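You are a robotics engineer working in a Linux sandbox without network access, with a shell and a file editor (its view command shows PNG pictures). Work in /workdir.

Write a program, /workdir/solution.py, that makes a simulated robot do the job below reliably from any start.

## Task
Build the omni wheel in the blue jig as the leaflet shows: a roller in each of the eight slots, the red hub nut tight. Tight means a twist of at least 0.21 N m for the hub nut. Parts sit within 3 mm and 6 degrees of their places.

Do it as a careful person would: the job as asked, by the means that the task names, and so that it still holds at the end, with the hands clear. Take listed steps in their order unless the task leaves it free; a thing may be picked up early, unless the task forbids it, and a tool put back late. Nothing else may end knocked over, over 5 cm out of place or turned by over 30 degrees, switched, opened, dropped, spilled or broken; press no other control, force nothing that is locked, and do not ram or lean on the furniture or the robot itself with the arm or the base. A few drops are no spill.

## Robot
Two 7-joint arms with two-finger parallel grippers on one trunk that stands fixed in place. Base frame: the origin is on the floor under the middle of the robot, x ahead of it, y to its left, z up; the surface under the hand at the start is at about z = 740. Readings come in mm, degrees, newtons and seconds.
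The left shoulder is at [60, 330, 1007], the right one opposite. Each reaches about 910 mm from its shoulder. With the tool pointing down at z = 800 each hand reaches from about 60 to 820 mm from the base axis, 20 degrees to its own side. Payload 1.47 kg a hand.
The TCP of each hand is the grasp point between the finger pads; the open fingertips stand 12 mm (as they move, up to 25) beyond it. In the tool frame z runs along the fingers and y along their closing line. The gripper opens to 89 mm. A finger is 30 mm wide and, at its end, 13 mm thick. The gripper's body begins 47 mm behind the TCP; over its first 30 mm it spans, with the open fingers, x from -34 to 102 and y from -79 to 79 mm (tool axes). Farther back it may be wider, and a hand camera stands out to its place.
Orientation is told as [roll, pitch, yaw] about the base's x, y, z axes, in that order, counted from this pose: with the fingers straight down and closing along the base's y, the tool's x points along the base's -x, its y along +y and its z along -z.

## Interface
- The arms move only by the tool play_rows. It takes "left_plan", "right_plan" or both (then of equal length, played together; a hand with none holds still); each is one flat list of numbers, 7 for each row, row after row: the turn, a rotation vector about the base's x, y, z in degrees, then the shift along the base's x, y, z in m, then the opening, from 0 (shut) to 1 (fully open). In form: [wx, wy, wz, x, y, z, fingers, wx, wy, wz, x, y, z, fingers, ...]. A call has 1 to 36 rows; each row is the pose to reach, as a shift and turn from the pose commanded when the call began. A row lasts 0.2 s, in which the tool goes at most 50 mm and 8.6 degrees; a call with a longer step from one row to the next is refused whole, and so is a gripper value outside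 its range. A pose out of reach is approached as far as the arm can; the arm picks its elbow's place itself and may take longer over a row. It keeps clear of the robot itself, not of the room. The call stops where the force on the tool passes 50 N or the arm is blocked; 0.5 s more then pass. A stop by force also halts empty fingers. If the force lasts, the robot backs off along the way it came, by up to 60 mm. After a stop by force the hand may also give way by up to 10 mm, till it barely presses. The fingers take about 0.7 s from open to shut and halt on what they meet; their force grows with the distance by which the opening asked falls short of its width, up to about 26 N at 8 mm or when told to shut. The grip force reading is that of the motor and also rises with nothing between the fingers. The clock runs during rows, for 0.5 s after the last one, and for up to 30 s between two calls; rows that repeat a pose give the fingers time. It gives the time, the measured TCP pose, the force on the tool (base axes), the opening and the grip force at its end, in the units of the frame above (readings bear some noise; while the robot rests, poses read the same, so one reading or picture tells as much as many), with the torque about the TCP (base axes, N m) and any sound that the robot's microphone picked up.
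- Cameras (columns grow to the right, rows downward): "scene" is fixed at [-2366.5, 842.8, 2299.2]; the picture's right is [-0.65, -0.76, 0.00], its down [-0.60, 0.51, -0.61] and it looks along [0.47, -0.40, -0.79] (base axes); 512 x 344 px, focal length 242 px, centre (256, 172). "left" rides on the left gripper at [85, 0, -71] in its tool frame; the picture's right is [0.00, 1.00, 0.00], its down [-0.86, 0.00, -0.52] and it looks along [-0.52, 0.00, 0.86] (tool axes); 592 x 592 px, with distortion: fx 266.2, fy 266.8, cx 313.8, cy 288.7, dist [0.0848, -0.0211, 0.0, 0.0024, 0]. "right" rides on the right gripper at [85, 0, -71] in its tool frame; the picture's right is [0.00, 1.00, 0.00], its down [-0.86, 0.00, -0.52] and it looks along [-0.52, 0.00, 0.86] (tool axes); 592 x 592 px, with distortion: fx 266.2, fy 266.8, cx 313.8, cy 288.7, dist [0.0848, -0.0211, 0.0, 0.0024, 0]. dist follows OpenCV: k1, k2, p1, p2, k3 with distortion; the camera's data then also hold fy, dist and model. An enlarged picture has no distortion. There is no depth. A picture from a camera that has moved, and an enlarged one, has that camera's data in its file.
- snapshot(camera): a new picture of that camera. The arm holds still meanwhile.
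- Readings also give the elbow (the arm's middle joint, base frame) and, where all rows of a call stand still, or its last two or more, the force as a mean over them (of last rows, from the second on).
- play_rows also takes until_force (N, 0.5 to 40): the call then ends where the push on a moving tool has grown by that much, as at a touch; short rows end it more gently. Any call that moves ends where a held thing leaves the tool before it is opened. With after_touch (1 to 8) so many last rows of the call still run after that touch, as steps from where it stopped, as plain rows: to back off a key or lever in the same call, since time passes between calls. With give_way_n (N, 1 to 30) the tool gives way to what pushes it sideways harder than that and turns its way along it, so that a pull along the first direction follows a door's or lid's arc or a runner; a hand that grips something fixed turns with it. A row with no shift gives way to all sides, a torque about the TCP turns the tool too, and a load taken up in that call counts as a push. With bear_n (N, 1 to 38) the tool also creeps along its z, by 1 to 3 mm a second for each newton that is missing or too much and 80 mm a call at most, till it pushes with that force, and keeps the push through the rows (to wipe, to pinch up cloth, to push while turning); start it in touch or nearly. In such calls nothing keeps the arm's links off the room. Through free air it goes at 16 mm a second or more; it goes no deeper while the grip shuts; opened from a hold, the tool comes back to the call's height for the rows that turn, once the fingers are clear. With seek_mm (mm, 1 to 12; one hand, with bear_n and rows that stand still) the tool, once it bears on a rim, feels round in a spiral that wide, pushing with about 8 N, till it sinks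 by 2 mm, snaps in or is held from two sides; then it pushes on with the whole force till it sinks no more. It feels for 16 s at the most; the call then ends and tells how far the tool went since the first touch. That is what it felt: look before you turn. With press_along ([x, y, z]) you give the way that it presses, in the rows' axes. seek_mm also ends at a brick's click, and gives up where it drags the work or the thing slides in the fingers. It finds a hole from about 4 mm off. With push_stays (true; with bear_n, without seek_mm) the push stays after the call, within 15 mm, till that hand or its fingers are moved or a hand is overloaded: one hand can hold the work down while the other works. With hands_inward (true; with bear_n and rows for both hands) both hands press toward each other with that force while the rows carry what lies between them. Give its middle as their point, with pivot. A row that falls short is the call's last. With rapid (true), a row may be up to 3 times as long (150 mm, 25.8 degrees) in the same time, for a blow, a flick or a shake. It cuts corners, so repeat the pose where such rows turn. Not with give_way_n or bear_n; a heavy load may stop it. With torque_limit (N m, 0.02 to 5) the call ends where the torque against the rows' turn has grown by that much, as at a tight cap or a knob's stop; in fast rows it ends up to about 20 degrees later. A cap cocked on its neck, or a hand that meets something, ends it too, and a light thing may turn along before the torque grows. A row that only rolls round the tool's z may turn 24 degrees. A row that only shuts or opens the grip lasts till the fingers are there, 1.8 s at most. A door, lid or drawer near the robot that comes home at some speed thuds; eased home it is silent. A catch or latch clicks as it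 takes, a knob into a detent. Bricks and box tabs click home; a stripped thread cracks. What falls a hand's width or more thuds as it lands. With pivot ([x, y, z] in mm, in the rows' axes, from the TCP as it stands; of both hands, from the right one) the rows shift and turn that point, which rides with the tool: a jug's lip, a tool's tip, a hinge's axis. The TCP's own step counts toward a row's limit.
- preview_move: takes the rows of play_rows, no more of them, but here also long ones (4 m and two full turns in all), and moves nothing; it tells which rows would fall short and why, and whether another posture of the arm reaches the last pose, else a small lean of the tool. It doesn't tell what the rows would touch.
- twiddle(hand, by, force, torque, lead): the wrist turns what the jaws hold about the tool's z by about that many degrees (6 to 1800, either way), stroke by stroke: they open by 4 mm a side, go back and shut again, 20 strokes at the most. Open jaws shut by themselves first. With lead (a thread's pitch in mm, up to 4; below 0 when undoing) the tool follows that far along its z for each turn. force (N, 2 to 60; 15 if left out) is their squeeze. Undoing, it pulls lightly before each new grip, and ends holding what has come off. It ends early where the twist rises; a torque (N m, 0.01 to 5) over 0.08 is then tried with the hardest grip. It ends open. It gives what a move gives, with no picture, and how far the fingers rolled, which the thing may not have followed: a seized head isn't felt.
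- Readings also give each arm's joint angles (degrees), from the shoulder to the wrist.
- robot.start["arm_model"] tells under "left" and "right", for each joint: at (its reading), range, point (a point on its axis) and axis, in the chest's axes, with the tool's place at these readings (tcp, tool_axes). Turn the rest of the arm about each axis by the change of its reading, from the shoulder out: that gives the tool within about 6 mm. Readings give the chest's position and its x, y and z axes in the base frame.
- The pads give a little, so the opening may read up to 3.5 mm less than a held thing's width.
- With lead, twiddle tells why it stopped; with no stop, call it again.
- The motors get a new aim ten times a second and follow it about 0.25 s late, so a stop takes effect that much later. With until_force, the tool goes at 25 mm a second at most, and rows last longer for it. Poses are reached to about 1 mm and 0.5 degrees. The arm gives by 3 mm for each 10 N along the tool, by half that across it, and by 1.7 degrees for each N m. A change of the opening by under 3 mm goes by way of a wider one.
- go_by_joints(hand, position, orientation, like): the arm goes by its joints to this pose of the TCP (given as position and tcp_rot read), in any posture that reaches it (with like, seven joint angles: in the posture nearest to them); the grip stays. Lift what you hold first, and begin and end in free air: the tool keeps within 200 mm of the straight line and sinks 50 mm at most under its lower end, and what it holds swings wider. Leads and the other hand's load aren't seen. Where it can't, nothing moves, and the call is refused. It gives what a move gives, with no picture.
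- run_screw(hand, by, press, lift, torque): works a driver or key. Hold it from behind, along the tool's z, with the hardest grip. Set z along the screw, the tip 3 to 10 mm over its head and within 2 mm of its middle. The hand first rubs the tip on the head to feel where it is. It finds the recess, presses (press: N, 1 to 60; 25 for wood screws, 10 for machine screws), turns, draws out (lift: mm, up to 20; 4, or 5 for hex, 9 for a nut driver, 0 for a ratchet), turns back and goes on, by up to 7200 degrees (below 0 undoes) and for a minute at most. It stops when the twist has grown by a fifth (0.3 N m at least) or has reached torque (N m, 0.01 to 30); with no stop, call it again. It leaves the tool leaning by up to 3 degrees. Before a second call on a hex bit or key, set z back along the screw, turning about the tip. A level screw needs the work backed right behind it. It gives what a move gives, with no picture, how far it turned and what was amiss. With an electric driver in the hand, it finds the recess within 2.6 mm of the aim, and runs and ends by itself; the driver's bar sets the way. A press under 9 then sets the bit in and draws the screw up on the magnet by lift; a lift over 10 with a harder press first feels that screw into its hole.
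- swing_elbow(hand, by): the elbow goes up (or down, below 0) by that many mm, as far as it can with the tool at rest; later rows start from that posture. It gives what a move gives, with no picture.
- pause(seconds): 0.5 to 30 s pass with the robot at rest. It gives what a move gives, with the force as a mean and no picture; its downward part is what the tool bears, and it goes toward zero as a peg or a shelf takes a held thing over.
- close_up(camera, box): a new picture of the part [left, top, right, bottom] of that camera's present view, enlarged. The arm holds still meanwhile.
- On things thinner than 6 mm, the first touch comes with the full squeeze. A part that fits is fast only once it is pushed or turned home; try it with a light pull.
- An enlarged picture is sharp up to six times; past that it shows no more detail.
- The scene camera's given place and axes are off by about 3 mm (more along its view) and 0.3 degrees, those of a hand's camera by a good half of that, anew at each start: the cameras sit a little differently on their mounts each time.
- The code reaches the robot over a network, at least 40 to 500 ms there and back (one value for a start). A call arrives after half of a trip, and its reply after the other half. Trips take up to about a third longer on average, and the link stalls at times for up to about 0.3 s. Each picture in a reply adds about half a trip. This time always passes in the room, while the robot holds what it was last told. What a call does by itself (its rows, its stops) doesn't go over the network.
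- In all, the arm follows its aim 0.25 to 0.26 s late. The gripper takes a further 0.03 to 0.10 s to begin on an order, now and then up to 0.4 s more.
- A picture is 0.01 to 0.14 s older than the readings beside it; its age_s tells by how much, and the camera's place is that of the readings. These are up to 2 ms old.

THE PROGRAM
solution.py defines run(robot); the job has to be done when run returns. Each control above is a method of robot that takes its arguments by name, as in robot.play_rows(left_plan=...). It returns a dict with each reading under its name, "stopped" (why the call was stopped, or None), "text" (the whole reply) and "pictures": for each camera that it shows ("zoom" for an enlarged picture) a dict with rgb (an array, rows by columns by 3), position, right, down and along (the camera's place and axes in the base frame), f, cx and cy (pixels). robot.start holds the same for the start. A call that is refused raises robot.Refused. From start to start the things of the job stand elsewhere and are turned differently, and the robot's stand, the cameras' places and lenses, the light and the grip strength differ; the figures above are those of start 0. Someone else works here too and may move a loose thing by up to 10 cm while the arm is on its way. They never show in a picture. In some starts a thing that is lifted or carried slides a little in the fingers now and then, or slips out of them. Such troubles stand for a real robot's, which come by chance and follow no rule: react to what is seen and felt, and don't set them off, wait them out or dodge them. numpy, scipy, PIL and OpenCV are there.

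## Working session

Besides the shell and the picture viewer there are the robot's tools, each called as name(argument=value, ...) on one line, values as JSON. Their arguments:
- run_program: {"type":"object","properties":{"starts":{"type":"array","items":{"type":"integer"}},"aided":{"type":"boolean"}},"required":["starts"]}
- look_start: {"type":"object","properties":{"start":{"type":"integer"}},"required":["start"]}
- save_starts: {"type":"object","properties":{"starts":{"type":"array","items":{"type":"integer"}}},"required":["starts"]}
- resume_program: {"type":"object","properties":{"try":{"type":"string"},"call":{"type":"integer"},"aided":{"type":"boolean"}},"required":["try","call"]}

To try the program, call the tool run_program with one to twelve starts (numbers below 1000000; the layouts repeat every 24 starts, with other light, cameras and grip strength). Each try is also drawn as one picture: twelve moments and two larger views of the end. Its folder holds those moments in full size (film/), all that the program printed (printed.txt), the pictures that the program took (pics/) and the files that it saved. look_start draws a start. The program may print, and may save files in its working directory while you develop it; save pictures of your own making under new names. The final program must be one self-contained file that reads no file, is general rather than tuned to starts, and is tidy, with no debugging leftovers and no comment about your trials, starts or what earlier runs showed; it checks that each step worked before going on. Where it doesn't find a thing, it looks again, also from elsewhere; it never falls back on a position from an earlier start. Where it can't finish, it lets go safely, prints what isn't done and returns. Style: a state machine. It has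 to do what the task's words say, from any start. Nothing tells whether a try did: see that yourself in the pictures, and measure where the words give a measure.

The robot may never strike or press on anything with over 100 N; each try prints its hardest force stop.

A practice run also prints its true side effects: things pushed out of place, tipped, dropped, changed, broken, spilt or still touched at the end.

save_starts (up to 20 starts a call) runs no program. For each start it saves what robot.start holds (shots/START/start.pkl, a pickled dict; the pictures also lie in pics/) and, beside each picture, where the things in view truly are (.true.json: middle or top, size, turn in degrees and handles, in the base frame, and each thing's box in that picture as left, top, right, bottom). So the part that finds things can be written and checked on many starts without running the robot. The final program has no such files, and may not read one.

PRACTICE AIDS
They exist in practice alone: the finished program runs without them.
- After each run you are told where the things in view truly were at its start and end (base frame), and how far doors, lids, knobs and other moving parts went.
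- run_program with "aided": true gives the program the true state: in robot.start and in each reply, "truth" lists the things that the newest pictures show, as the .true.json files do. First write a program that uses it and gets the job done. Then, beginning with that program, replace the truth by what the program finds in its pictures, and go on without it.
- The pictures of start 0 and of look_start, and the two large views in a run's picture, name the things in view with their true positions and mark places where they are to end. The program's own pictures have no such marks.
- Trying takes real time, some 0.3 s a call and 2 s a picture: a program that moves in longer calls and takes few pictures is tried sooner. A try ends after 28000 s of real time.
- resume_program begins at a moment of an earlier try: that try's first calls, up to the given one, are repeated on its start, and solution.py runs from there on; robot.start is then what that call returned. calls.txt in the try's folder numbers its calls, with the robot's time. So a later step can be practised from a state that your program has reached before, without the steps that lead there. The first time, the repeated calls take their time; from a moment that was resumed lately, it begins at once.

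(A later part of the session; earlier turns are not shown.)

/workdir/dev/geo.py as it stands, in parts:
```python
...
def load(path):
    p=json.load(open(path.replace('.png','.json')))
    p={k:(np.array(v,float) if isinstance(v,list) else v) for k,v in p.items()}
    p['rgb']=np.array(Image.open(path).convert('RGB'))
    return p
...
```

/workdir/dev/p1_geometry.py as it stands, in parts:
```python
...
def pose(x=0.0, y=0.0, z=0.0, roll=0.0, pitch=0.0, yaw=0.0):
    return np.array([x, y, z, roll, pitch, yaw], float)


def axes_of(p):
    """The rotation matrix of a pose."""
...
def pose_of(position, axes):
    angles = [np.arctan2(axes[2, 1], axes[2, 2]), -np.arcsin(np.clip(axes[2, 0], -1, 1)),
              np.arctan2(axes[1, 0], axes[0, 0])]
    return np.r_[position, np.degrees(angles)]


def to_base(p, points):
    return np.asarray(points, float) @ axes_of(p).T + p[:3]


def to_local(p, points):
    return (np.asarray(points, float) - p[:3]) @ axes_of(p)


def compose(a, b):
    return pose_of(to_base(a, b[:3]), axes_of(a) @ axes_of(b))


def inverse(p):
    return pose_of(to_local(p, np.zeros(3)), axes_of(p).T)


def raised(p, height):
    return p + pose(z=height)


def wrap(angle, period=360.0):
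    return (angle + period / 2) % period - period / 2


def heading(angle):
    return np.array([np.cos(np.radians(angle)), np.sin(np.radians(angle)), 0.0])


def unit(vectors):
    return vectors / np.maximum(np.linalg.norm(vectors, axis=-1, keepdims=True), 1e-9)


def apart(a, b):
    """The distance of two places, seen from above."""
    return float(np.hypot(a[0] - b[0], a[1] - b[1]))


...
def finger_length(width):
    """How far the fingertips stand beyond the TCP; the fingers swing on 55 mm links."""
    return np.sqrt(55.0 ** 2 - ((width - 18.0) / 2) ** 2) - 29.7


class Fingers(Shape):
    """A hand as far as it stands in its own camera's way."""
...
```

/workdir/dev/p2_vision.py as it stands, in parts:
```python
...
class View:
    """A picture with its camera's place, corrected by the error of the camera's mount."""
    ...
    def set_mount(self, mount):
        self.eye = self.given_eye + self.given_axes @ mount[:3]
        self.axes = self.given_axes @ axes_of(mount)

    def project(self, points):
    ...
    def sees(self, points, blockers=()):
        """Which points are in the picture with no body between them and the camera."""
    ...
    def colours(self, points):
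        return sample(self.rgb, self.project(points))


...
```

View /tmp/m.png

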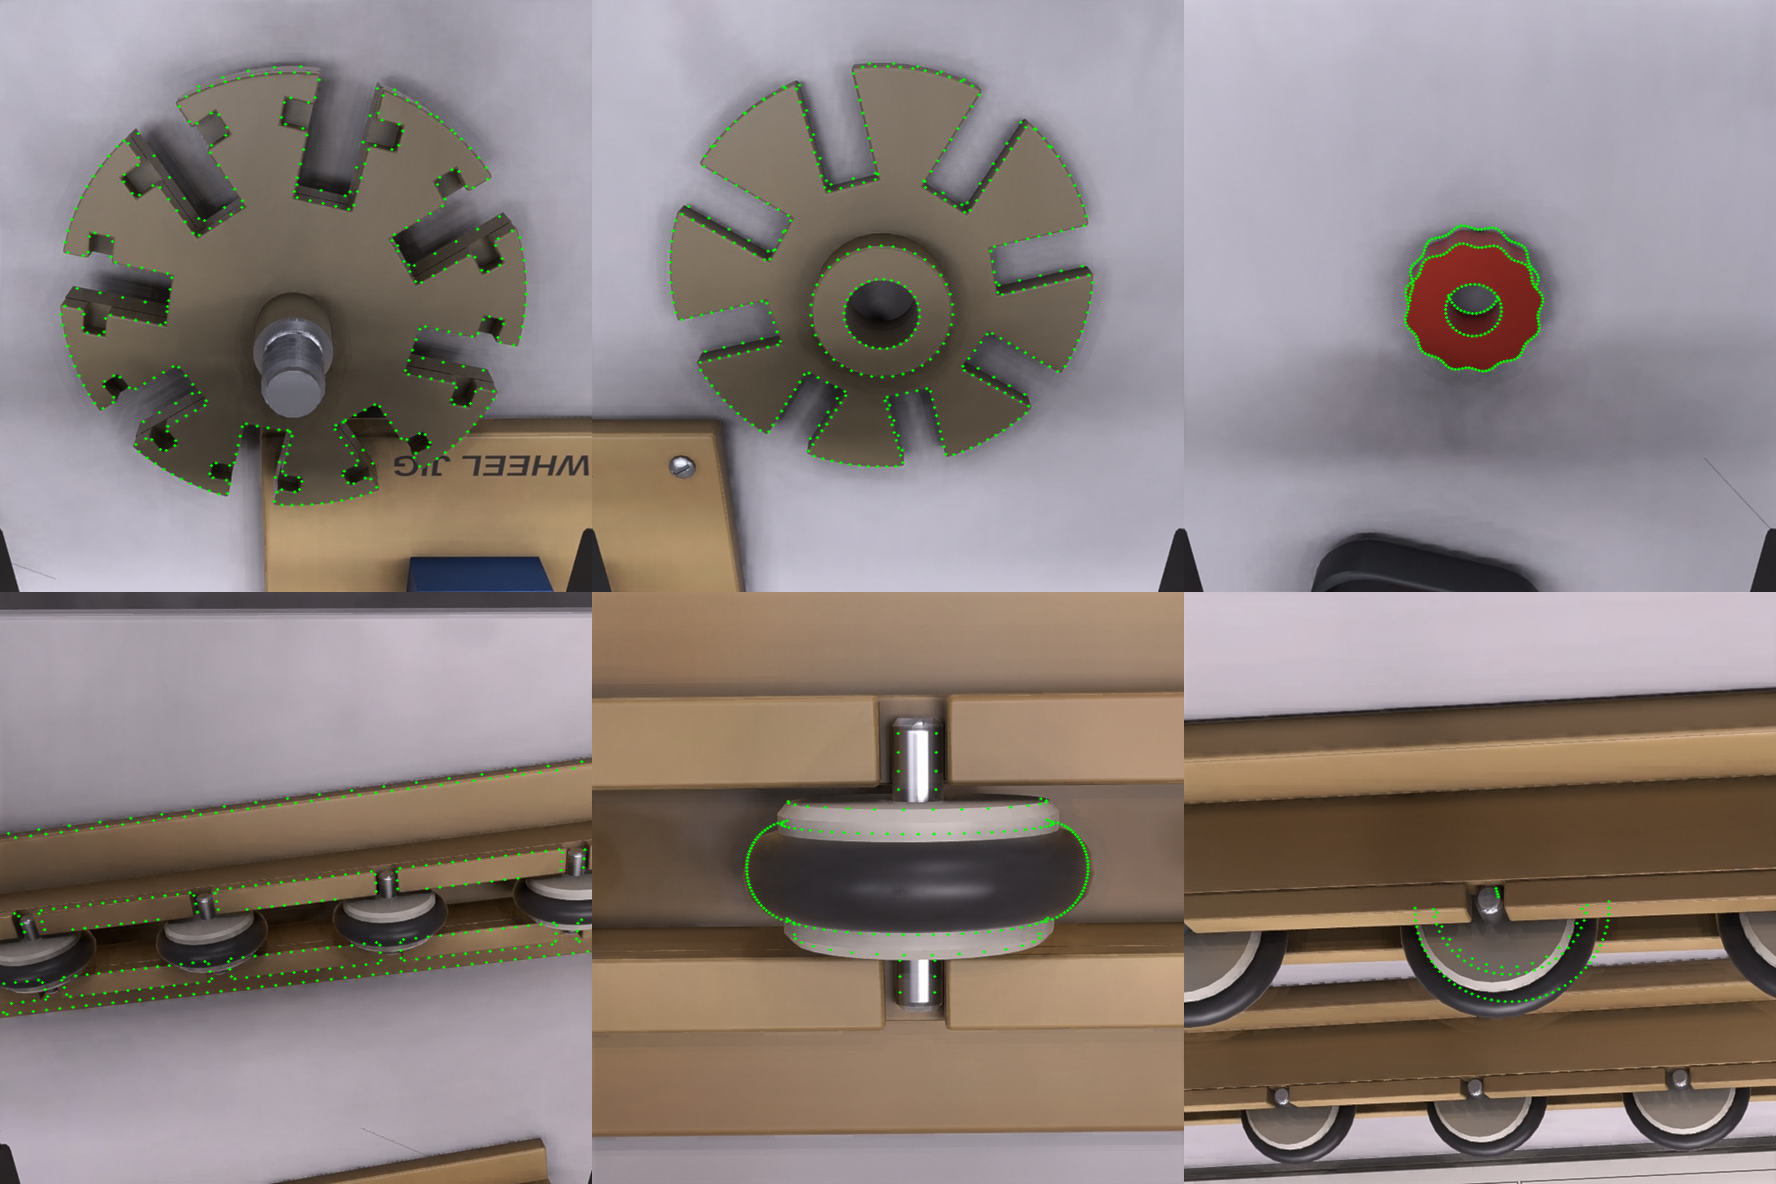

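```bash
cd /workdir; cat > dev/p3_find.py <<'E'

# ---------------------------------------------------------------- finding things on the bench

class BenchMap:
    """A picture redrawn as seen from above, at a height over the table; rows run along x."""
    STEP = 2.0
    X, Y = np.arange(470.0, 1010.0, STEP), np.arange(-720.0, 720.0, STEP)

    def __init__(self, view, height):
        self.view, self.z = view, TABLE + height
        self.points = np.stack(np.meshgrid(self.X, self.Y, [self.z], indexing="ij"), -1)[:, :, 0]
        coarse = self.points[2::5, 2::5]
        seen = view.sees(coarse.reshape(-1, 3)).reshape(coarse.shape[:2]).astype(np.uint8)
        self.valid = cv2.resize(cv2.erode(seen, np.ones((2, 2))), self.points.shape[1::-1],
                                interpolation=cv2.INTER_NEAREST) > 0
        self.rgb = view.colours(self.points) + 4
        bench = self.rgb[self.valid & (self.points[..., 0] > 500) & (self.points[..., 0] < 860)]
        if len(bench) < 50:
            bench = self.rgb.reshape(-1, 3)
        brightness = bench.sum(axis=1)
        self.white = np.median(bench[brightness >= np.median(brightness)], axis=0)
        self.warm, self.red, self.light = tints(self.rgb, self.white)

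    def place(self, row, column, height):
        """Where the sight line through a cell is at a height over the table."""
        sight = np.array([self.X[0] + row * self.STEP, self.Y[0] + column * self.STEP, self.z]) - self.view.eye
        return self.view.eye + sight * (TABLE + height - self.view.eye[2]) / sight[2]

    def on_table(self, row, column, height, yaw=0.0):
        return pose(*self.place(row, column, height)[:2], TABLE, yaw=yaw)

    def kernel_grid(self, half):
        t = np.arange(-int(half / self.STEP), int(half / self.STEP) + 1) * self.STEP
        return np.meshgrid(t, t, indexing="ij")

    def peaks(self, score, least, spacing):
        """The cells with the highest scores, best first and well apart."""
        score = np.where(self.valid, score, 0).astype(np.float32)
        found = []
        while score.max() > least and len(found) < 12:
            row, column = np.unravel_index(score.argmax(), score.shape)
            found.append((row, column))
            cv2.circle(score, (int(column), int(row)), int(spacing / self.STEP), 0, -1)
        return found

    def blobs(self, mask, smallest, largest):
        mask = cv2.morphologyEx((mask & self.valid).astype(np.uint8), cv2.MORPH_CLOSE, np.ones((3, 3)))
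        _, _, stats, centres = cv2.connectedComponentsWithStats(mask)
        return [centre[::-1] for area, centre in zip(stats[1:, 4] * self.STEP ** 2, centres[1:])
                if smallest < area < largest]

    def jigs(self):
        return [self.on_table(*cell, 24.0) for cell in self.blobs(self.warm < -0.5, 900, 4200)]

    def nuts(self):
        mask = (self.red > 0.6) & (self.warm < 1.45 * self.red)
        return [self.on_table(*cell, NUT_TOP / 2) for cell in self.blobs(mask, 350, 1700)]

    def plates(self, shape):
        """Spoke plates answer to a ring with eight waves, whose phase gives their turn."""
        x, y = self.kernel_grid(50)
        ring = (np.hypot(x, y) > 29) & (np.hypot(x, y) < 47)
        plate = np.clip((self.warm - 0.1) / 0.2, 0, 1) * np.clip((0.85 - self.warm) / 0.2, 0.3, 1)
        plate = (plate * np.clip(self.light / 0.4, 0, 1) * self.valid).astype(np.float32)
        cos, sin = (cv2.filter2D(plate, -1, -ring * wave(8 * np.arctan2(y, x)) / ring.sum())
                    for wave in (np.cos, np.sin))
        cover = cv2.filter2D(plate, -1, ring / ring.sum())
        return [self.on_table(*cell, shape.top - 2, np.degrees(np.arctan2(sin[cell], cos[cell])) / 8)
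                for cell in self.peaks(np.hypot(cos, sin) * (cover > 0.45), 0.085, 70)]

    def racks(self):
        x, y = self.kernel_grid(112)
        wood = (np.clip((self.warm - 0.25) / 0.25, 0, 1) * self.valid).astype(np.float32)
        yaws, scores = np.arange(-180.0, 0.0, 3.0), []
        for yaw in yaws:
            c, s, _ = heading(yaw)
            along, across = np.abs(c * x + s * y), np.abs(c * y - s * x)
            inside = (along < RACK_HALF) & (across < RACK_SIDE)
            around = (along < RACK_HALF + 14) & (across < RACK_SIDE + 12) & ~inside
            scores.append(cv2.filter2D(wood, -1, inside / inside.sum() - around / around.sum()))
        best = np.argmax(scores, axis=0)
        return [self.on_table(*cell, 8.0, yaws[best[cell]]) for cell in self.peaks(np.max(scores, axis=0), 0.5, 60)]

    def thin_lines(self):
        """How much each cell looks like part of a dark line along y between pale grounds."""
        sides = np.minimum(np.roll(self.light, 3, 0), np.roll(self.light, -3, 0))
        pale = (np.abs(np.roll(self.warm, 3, 0)) < 0.25) & (np.abs(np.roll(self.warm, -3, 0)) < 0.4)
        return np.clip((sides / self.light - 1.03) / 0.12, 0, 1) * (pale & (sides > 0.45) & self.valid)

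    def bare(self):
        """Which cells show nothing but the table."""
        steep = cv2.morphologyEx(self.light, cv2.MORPH_GRADIENT, np.ones((3, 3))) > 0.16 * self.light
        return self.valid & (np.abs(self.warm) < 0.2) & (self.light > 0.4) & ~steep


def tints(rgb, white):
    """Warmth, redness and lightness of colours, measured against the table's white."""
    red, green, blue = np.moveaxis(np.log(rgb / white), -1, 0)
    return red - blue, red - green, rgb.sum(axis=-1) / white.sum()


def find_leaflet(maps):
    """The pose of the leaflet's front foot, with x pointing into the card; None if unseen."""
    step, xs, ys = BenchMap.STEP, BenchMap.X, BenchMap.Y
    lines = maximum_filter1d(np.max([m.thin_lines() for m in maps], axis=0), 2, axis=0).astype(np.float32)
    found = []
    for yaw in np.arange(-35.0, 35.1, 0.5):
        slope = -np.tan(np.radians(yaw))
        rows, columns = np.meshgrid(np.arange(-150, len(xs) + 150), np.arange(len(ys)), indexing="ij")
        sheared = cv2.remap(lines, columns.astype(np.float32), (rows + slope * ys / step).astype(np.float32),
                            cv2.INTER_LINEAR)
        score = uniform_filter1d(sheared, int(2 * LEAFLET_HALF * heading(yaw)[0] / step), axis=1, mode="constant")
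        for row in np.nonzero(score.max(axis=1) > 0.35)[0]:
            y = ys[score[row] >= score[row].max() - 0.01].mean()
            found.append((score[row].max(), xs[0] + rows[row, 0] * step + slope * y, y, yaw))
    found = [f for f in found if f[1] > 720]
    if not found:
        return None
    best = max(found)
    _, x, y, yaw = min((f for f in found if f[0] > 0.8 * best[0] and abs(f[3] - best[3]) < 1), key=lambda f: f[1])
    return pose(x, y, TABLE, yaw=yaw)


def tyre_darkness(view, roller, white, blockers=()):
    """The share of a roller's visible tread that is as dark and grey as rubber."""
    t = np.radians(np.arange(0, 360, 8.0))
    out = np.c_[np.cos(t), np.zeros(len(t)), np.sin(t)]
    tread = out * (TYRE_RING + TYRE_TUBE)
    tread = to_base(roller, tread[np.sum(out * unit(to_local(roller, view.eye) - tread), axis=1) > 0.25])
    tread = tread[view.sees(tread, blockers)] if len(tread) else tread
    if len(tread) < 3:
        return 0.0
    warm, _, light = tints(view.colours(tread) + 4, white)
    return float(np.mean((np.abs(warm) < 0.3) & (light < 0.62)))

E
cat > dev/p4_hand.py <<'E'

# ---------------------------------------------------------------- the arms

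class Trouble(Exception):
    """A step did not work; the job takes stock and tries again."""


class Room:
    """What the hands must keep clear of."""

    def __init__(self):
        self.leaflet = None
        self.jig = None

    def meets_leaflet(self, points, margin):
        if self.leaflet is None:
            return points[..., 0] > 860 + 0.3 * (points[..., 2] - TABLE) - margin
        x, y, z = np.moveaxis(to_local(self.leaflet, points), -1, 0)
        slope = np.arctan2(LEAFLET_TOP, LEAFLET_DEPTH / 2)
        return ((x * np.sin(slope) - z * np.cos(slope) > -margin)
                & (np.abs(y) < LEAFLET_HALF + 20 + margin) & (z < LEAFLET_TOP + margin))

    def hidden_by_leaflet(self, eye, point):
        return self.leaflet is not None and self.meets_leaflet(np.linspace(eye, point[:3], 80), 0.0).any()

    def lets(self, p, width, margin=12.0):
        """Whether a hand in this pose keeps off the leaflet, and its body over all other things."""
        corners = Fingers(width).corners()
        points = to_base(p, corners)
        body = points[corners[:, 2] > 40]
        least = np.full(len(body), TABLE + STUD_TOP + 6)
        if self.jig is not None:
            least[np.hypot(*(body[:, :2] - self.jig[:2]).T) < 75] += JIG_TOP - FOOT
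        return bool(np.all(body[:, 2] > least) and not self.meets_leaflet(points, margin).any())


class Hand:
    """One arm with its gripper and camera. Yaws count on through whole turns of the wrist."""
    OPEN = 89.0
    SPAN, WRIST_ASIDE, WRIST_BACK = 648.8, 76.0, 246.8
    EYE = np.array([-85.0, 0.0, 71.0])
    CLEAR_HEIGHT = TABLE + 88.0
    POSTURE = [20.0, 0.0, 0.0, 100.0, 0.0, 70.0, -150.0]

    def __init__(self, robot, name, room):
        self.robot, self.name, self.room = robot, name, room
        self.side = 1 if name == "left" else -1
        self.shoulder = np.add(robot.start["arm_model"][name]["point"][0], robot.start["chest position"])
        self.lens = robot.start["pictures"][name]
        self.mount, self.calibrated = np.zeros(6), False
        self.eyes = []
        self.load = None
        self.read(robot.start)
        self.opening = min(self.OPEN, self.width + 0.5)
        self.rebase()
        self.view_of(self.lens)

    # ---- readings

    def read(self, reply):
        self.reply = reply
        self.width = reply[self.name + "_width"]
        self.force = np.array(reply[self.name + "_contact_force"])
        p = pose(*reply[self.name + "_position"], *reply[self.name + "_tcp_rot"])
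        twist = reply[self.name + "_joint angles"][6] + 180
        p[5] += 360 * round((self.bearing(p) + self.side * twist - p[5]) / 360)
        self.pose = p

    def rebase(self):
        """Takes the measured pose as the one last commanded."""
        self.aim, self.doubt = self.pose.copy(), 0.25

    # ---- reach

    def bearing(self, p):
        return np.degrees(np.arctan2(p[1] - self.shoulder[1], p[0] - self.shoulder[0]))

    def twist(self, p):
        """How far the wrist is from the end of its turn, from 0 to 360."""
        return (self.side * (p[5] - self.bearing(p))) % 360

    def wound(self, p):
        return np.r_[p[:5], self.bearing(p) + self.side * self.twist(p)]

    def slack(self, p):
        """How much farther the arm could stretch in this pose."""
        x, y, z = to_local(p, self.shoulder)
        return self.SPAN - np.hypot(np.hypot(x, y) - self.WRIST_ASIDE, z - self.WRIST_BACK)

    def can_take(self, p, width, slack=6.0):
        return self.slack(p) > slack and 20 < self.twist(p) < 340 and self.room.lets(p, width)

    # ---- moving

    def play(self, poses, **options):
        """Plays rows through the poses. Returns why the call was stopped, or None."""
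        rows, start = [], axes_of(self.aim).T
        for p in poses:
            turn = Rotation.from_matrix(axes_of(p) @ start).as_rotvec(degrees=True)
            rows += [*turn, *(p[:3] - self.aim[:3]) / 1000, self.opening / self.OPEN]
        reply = self.robot.play_rows(**{self.name + "_plan": [float(v) for v in rows]}, **options)
        self.doubt += (0.006 * np.abs(poses[-1] - self.aim).max()) ** 2
        self.read(reply)
        error = self.pose - poses[-1]
        error[3:] = wrap(error[3:])
        trace(self, poses[-1], error, reply, options)  # DBG
        if reply["stopped"] or "bear_n" in options or np.abs(error).max() > 3.5:
            self.rebase()
        else:
            trust = self.doubt / (self.doubt + 0.12)
            self.aim, self.doubt = poses[-1] + trust * error, self.doubt * (1 - trust) + 0.005
        return reply["stopped"]

    def follow(self, path, pace=36.0):
        """Runs along a path of poses in free air, easing in and out."""
        steps = np.abs(np.diff(path, axis=0))
        cost = np.maximum(np.linalg.norm(steps[:, :3], axis=1) / pace, steps[:, 3:].sum(axis=1) / 8.0)
        marks = np.r_[0, np.cumsum(cost + 1e-6)]
        legs = int(np.ceil(max(marks[-1] / 30, steps[:, 3:].sum() / 170, 1)))
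        turned = np.r_[0, np.cumsum(cost / 30 + steps[:, 3:].sum(axis=1) / 170 + 1e-6)]
        while np.diff(np.interp(np.linspace(0, turned[-1], legs + 1), turned, marks)).max() > 30:
            legs += 1
        ends = np.interp(np.linspace(0, turned[-1], legs + 1), turned, marks)
        for begin, end in zip(ends, ends[1:]):
            speeds = np.r_[0.5, np.ones(max(0, int(np.ceil(end - begin - 1.35)))), 0.6, 0.25, 0, 0]
            at = begin + (end - begin) * np.cumsum(speeds) / speeds.sum()
            poses = np.array([np.interp(at, marks, column) for column in path.T]).T
            stopped = self.play(poses)
            if stopped or np.abs(self.pose - poses[-1]).max() > 6:
                raise Trouble(f"the {self.name} arm did not get through: {stopped or 'it fell short'}")

    def near(self, p):
        """The same pose, with its yaw counted like the wrist's present one."""
        return np.r_[p[:5], self.aim[5] + wrap(p[5] - self.aim[5])]

    def move(self, goal, pace=36.0):
        self.follow(np.array([self.aim, self.near(goal)]), pace)

    def settle(self, goal, within=0.45):
        """Moves to a pose close by, and corrects until the reading agrees."""
        for _ in range(3):
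            self.move(goal, 12.0)
            if apart(self.pose, goal) < within:
                break

    def feel(self, goal, force=4.0, pace=2.5):
        """Moves slowly and stops at a touch. Returns whether something was touched."""
        goal = self.near(goal)
        span = max(np.linalg.norm(goal[:3] - self.aim[:3]) / pace, np.abs(goal[3:] - self.aim[3:]).sum() / 5)
        rows = np.linspace(self.aim, goal, min(33, int(span)) + 2)[1:]
        return bool(self.play(np.r_[rows, rows[-1:]], until_force=force))

    def travel(self, goal, hanging=0.0):
        """Goes up, over everything on the bench and down to the goal, round the leaflet."""
        goal = self.wound(goal)
        level = self.CLEAR_HEIGHT + finger_length(18.0) + hanging
        if apart(self.aim, goal) < 25 and np.abs(goal[3:] - self.aim[3:]).max() < 12:
            level = 0.0
        over_start, over_goal = (raised(p, max(0.0, level - p[2])) for p in (self.aim, goal))
        path = np.vstack([np.linspace(self.aim, over_start, 12), np.linspace(over_start, over_goal, 60),
                          np.linspace(over_goal, goal, 12)])
        inward = -np.array([heading(self.bearing(p)) for p in path])
        back = np.zeros(len(path))
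        for k in range(1, len(path) - 1):
            while back[k] < 200 and not self.passes(path[k] + pose(*back[k] * inward[k])):
                back[k] += 3
        cruise = slice(12, 72)
        back[cruise] = np.maximum(back[cruise], uniform_filter1d(maximum_filter1d(back[cruise], 9), 7)
                                  * np.minimum(1, np.minimum(np.arange(60), np.arange(60)[::-1]) / 5))
        path[:, :3] += back[:, None] * inward
        self.follow(path)

    def passes(self, p):
        corners = to_base(p, Fingers(max(self.width, self.opening)).corners())
        return self.slack(p) > 4 and not self.room.meets_leaflet(corners, 8.0).any()

    def take_posture(self, p):
        """Goes, high over the bench, to a pose with the elbow up and the wrist unwound."""
        try:
            self.read(self.robot.go_by_joints(hand=self.name, position=[float(v) for v in p[:3]],
                                              orientation=[float(wrap(v)) for v in p[3:]], like=self.POSTURE))
            self.rebase()
        except self.robot.Refused:
            self.travel(p)

    def set_opening(self, width):
        self.opening = float(np.clip(width, 0, self.OPEN))
        self.play(np.array([self.aim] * 3))

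    # ---- looking

    def view_of(self, picture):
        blockers = [(Fingers(self.width), self.pose.copy())]
        if self.load is not None:
            blockers.append((self.load.shape, compose(self.pose, self.load.hold)))
        view = View(picture, self.mount, blockers)
        self.eyes.append(compose(inverse(self.pose), pose_of(view.given_eye, view.given_axes[:, [1, 0, 2]] * [1, 1, -1])))
        return view

    def own_view(self, picture):
        """A picture as seen in the hand's own frame."""
        view = View(picture, blockers=[(Fingers(self.width), pose())])
        eye = np.mean(self.eyes, axis=0)
        view.given_eye, view.given_axes = eye[:3], (axes_of(eye) * [1, 1, -1])[:, [1, 0, 2]]
        view.set_mount(self.mount)
        return view

    def snapshot(self):
        return self.view_of(self.robot.snapshot(camera=self.name)["pictures"][self.name])

    def close_up(self, point, half):
        """An enlarged picture that covers a ball around a point."""
        wide = self.own_view(self.lens)
        local = to_local(self.pose, point[:3])
        ring = wide.project(local + half * np.r_[wide.axes.T[:2], -wide.axes.T[:2]])
        size = wide.rgb.shape[0]
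        edge = int(np.clip(np.ptp(ring, axis=0).max(), size / 6, size))
        left, top = np.clip(ring.mean(axis=0) - edge / 2, 0, size - edge).astype(int)
        box = [int(left), int(top), int(left + edge), int(top + edge)]
        return self.robot.close_up(camera=self.name, box=box)["pictures"]["zoom"]

    def look(self, point, half):
        return self.view_of(self.close_up(point, half))

    def viewpoints(self, point, distance, slants=(6.0, 28.0)):
        """Poses from which the camera sees a point: for each yaw, the one that leans least."""
        found = []
        outward = self.bearing(point)
        for twist, slant in itertools.product(np.arange(30.0, 331.0, 30.0), slants):
            for lean in (0.0, 8.0, 16.0, 24.0, 32.0):
                axes = (Rotation.from_rotvec(-lean * heading(outward + 90), degrees=True).as_matrix()
                        @ axes_of(pose(yaw=outward + self.side * twist)))
                sight = np.array([np.sin(np.radians(slant)), 0, -np.cos(np.radians(slant))])
                p = pose_of(point[:3] - axes @ (self.EYE + distance * sight), axes)
                if p[2] > TABLE + 100 and self.can_take(p, self.opening, 10.0):
                    found.append(self.wound(p))
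                    break
        return found

    def effort(self, p):
        """A rough measure of how long the way to a pose is."""
        way = self.wound(p) - self.aim
        return np.linalg.norm(way[:3]) / 36 + np.abs(way[3:]).sum() / 8

    def look_down_on(self, point, distance=170.0):
        """Moves to where the camera sees a point from as nearly above as the arm allows."""
        def slant(p):
            eye = to_base(p, self.EYE)
            return np.degrees(np.arctan2(apart(eye, point), eye[2] - point[2]))

        options = self.viewpoints(point, distance) or self.viewpoints(point, distance + 90, (6.0, 28.0, 36.0))
        if not options:
            raise Trouble(f"the {self.name} hand cannot get a view of {np.round(point[:2])}")
        self.travel(min(options, key=lambda p: slant(p) + 0.7 * self.effort(p)))

E
cat > dev/p0_dbg.py <<'E'
E
cat > dev/dbg.py <<'E'

import pickle, sys, time as _time  # DBG
_LOG = []  # DBG
def dbg(*a):  # DBG
    with open('log.txt', 'a') as f, np.printoptions(precision=2, suppress=True, linewidth=200): print(*a, file=f)  # DBG
def trace(hand, goal, error, reply, options):  # DBG
    text = [l[:200] for l in reply['text'].split('\n') if not l.startswith(('time', 'left_', 'right_', 'chest', 'left joints', 'right joints'))]  # DBG
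    dbg(f"  #{CALLS[0]} {reply['time']:.1f} {hand.name[0]}", goal.round(1), 'err', error.round(1), 'F', hand.force, 'T', reply[hand.name + '_torque'], 'w', hand.width, options or '', text or '')  # DBG
CALLS = [0]  # DBG
class Counting:  # DBG
    def __init__(self, robot): self._r = robot; self.start = robot.start; self.Refused = robot.Refused  # DBG
    def __getattr__(self, name):  # DBG
        def call(**kw):  # DBG
            CALLS[0] += 1  # DBG
            out = getattr(self._r, name)(**kw)  # DBG
            for k, p in out.get('pictures', {}).items():  # DBG
                p['call'] = CALLS[0]  # DBG
            if out.get('truth'): TRUTH[:] = [out['truth']]  # DBG
            return out  # DBG
        return call  # DBG
TRUTH = []  # DBG
E
cat > /tmp/x.py <<'E'
def run(robot):
    robot = Counting(robot)
    room = Room(); L = Hand(robot, 'left', room); R = Hand(robot, 'right', room)
    data = {}
    for h in (L, R): h.take_posture(pose(540, 170 * h.side, 1080, 0, -10, 10 * h.side))
    for h in (L, R): h.move(pose(540, 170 * h.side, 1080, 0, -10, 10 * h.side))
    views = [h.snapshot() for h in (L, R)]
    room.leaflet = find_leaflet([BenchMap(v, 1.0) for v in views]); dbg(room.leaflet)
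    def around(h, name, P, half, dist, n=5):
        vp = h.viewpoints(np.array(P, float), dist)
        data[name] = []
        for k in np.linspace(0, len(vp) - 1, n).astype(int):
            h.travel(vp[k]); data[name].append(h.close_up(np.array(P, float), half))
    R.travel(pose(420, -420, 1000, yaw=-60))
    around(L, 'jigL', [680, 50, 773], 32, 180, 6)
    around(L, 'lower', [581, -4, 763], 58, 180)
    around(L, 'upper', [581, 156, 746], 58, 190)
    around(L, 'nut', [717, 331, 750], 25, 180, 4)
    L.travel(pose(420, 420, 1000, yaw=60))
    around(R, 'jigR', [680, 50, 773], 32, 180, 6)
    around(R, 'rack', [546, -189, 760], 100, 190, 4)
    around(R, 'roller', [544, -167, 763], 30, 170, 8)
    pickle.dump(data, open('data.pkl', 'wb'))
E
rm dev/p0_dbg.py; cat dev/p[1-4]*.py dev/dbg.py /tmp/x.py > solution.py
```

```text
(no output)
```

run_program(starts=[0])

```text
start 0: the program ran to its end; ended at 189 s after 90 calls; force stops 0; side effects: none; picture: runs/008_start0/film.png
truly, at the start (base frame, mm): lower spoke plate middle [581.0, -4.0, 766.0], turned -58.0 degrees; upper spoke plate middle [581.0, 156.0, 748.0], turned 59.0 degrees; wheel roller middle [538.0, -123.0, 761.0], turned 7.0 degrees; wheel roller middle [544.0, -167.0, 761.0], turned 7.0 degrees; wheel roller middle [549.0, -211.0, 761.0], turned 7.0 degrees; wheel roller middle [555.0, -254.0, 761.0], turned 7.0 degrees; wheel roller middle [666.0, -126.0, 761.0], turned 13.0 degrees; wheel roller middle [676.0, -169.0, 761.0], turned 13.0 degrees; wheel roller middle [686.0, -212.0, 761.0], turned 13.0 degrees; wheel roller middle [696.0, -255.0, 761.0], turned 13.0 degrees; hub nut middle [717.0, 331.0, 746.0], turned -79.0 degrees; roller rack middle [546.0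, -189.0, 751.0], turned -83.0 degrees; roller rack middle [681.0, -191.0, 751.0], turned -77.0 degrees; leaflet middle [968.0, -79.0, 873.0], turned -70.0 degrees
truly, at the end (base frame, mm): lower spoke plate middle [581.0, -4.0, 766.0], turned -58.0 degrees; upper spoke plate middle [581.0, 156.0, 748.0], turned 59.0 degrees; wheel roller middle [538.0, -123.0, 761.0], turned 7.0 degrees; wheel roller middle [544.0, -167.0, 761.0], turned 7.0 degrees; wheel roller middle [549.0, -211.0, 761.0], turned 7.0 degrees; wheel roller middle [555.0, -254.0, 761.0], turned 7.0 degrees; wheel roller middle [666.0, -126.0, 761.0], turned 13.0 degrees; wheel roller middle [676.0, -169.0, 761.0], turned 13.0 degrees; wheel roller middle [686.0, -212.0, 761.0], turned 13.0 degrees; wheel roller middle [696.0, -255.0, 761.0], turned 13.0 degrees; hub nut middle [717.0, 331.0, 746.0], turned -79.0 degrees; roller rack middle [546.0, -189.0, 751.0], turned -83.0 degrees; roller rack middle [681.0, -191.0, 751.0], turned -77.0 degrees; leaflet middle [968.0, -79.0, 873.0], turned -70.0 degrees
```

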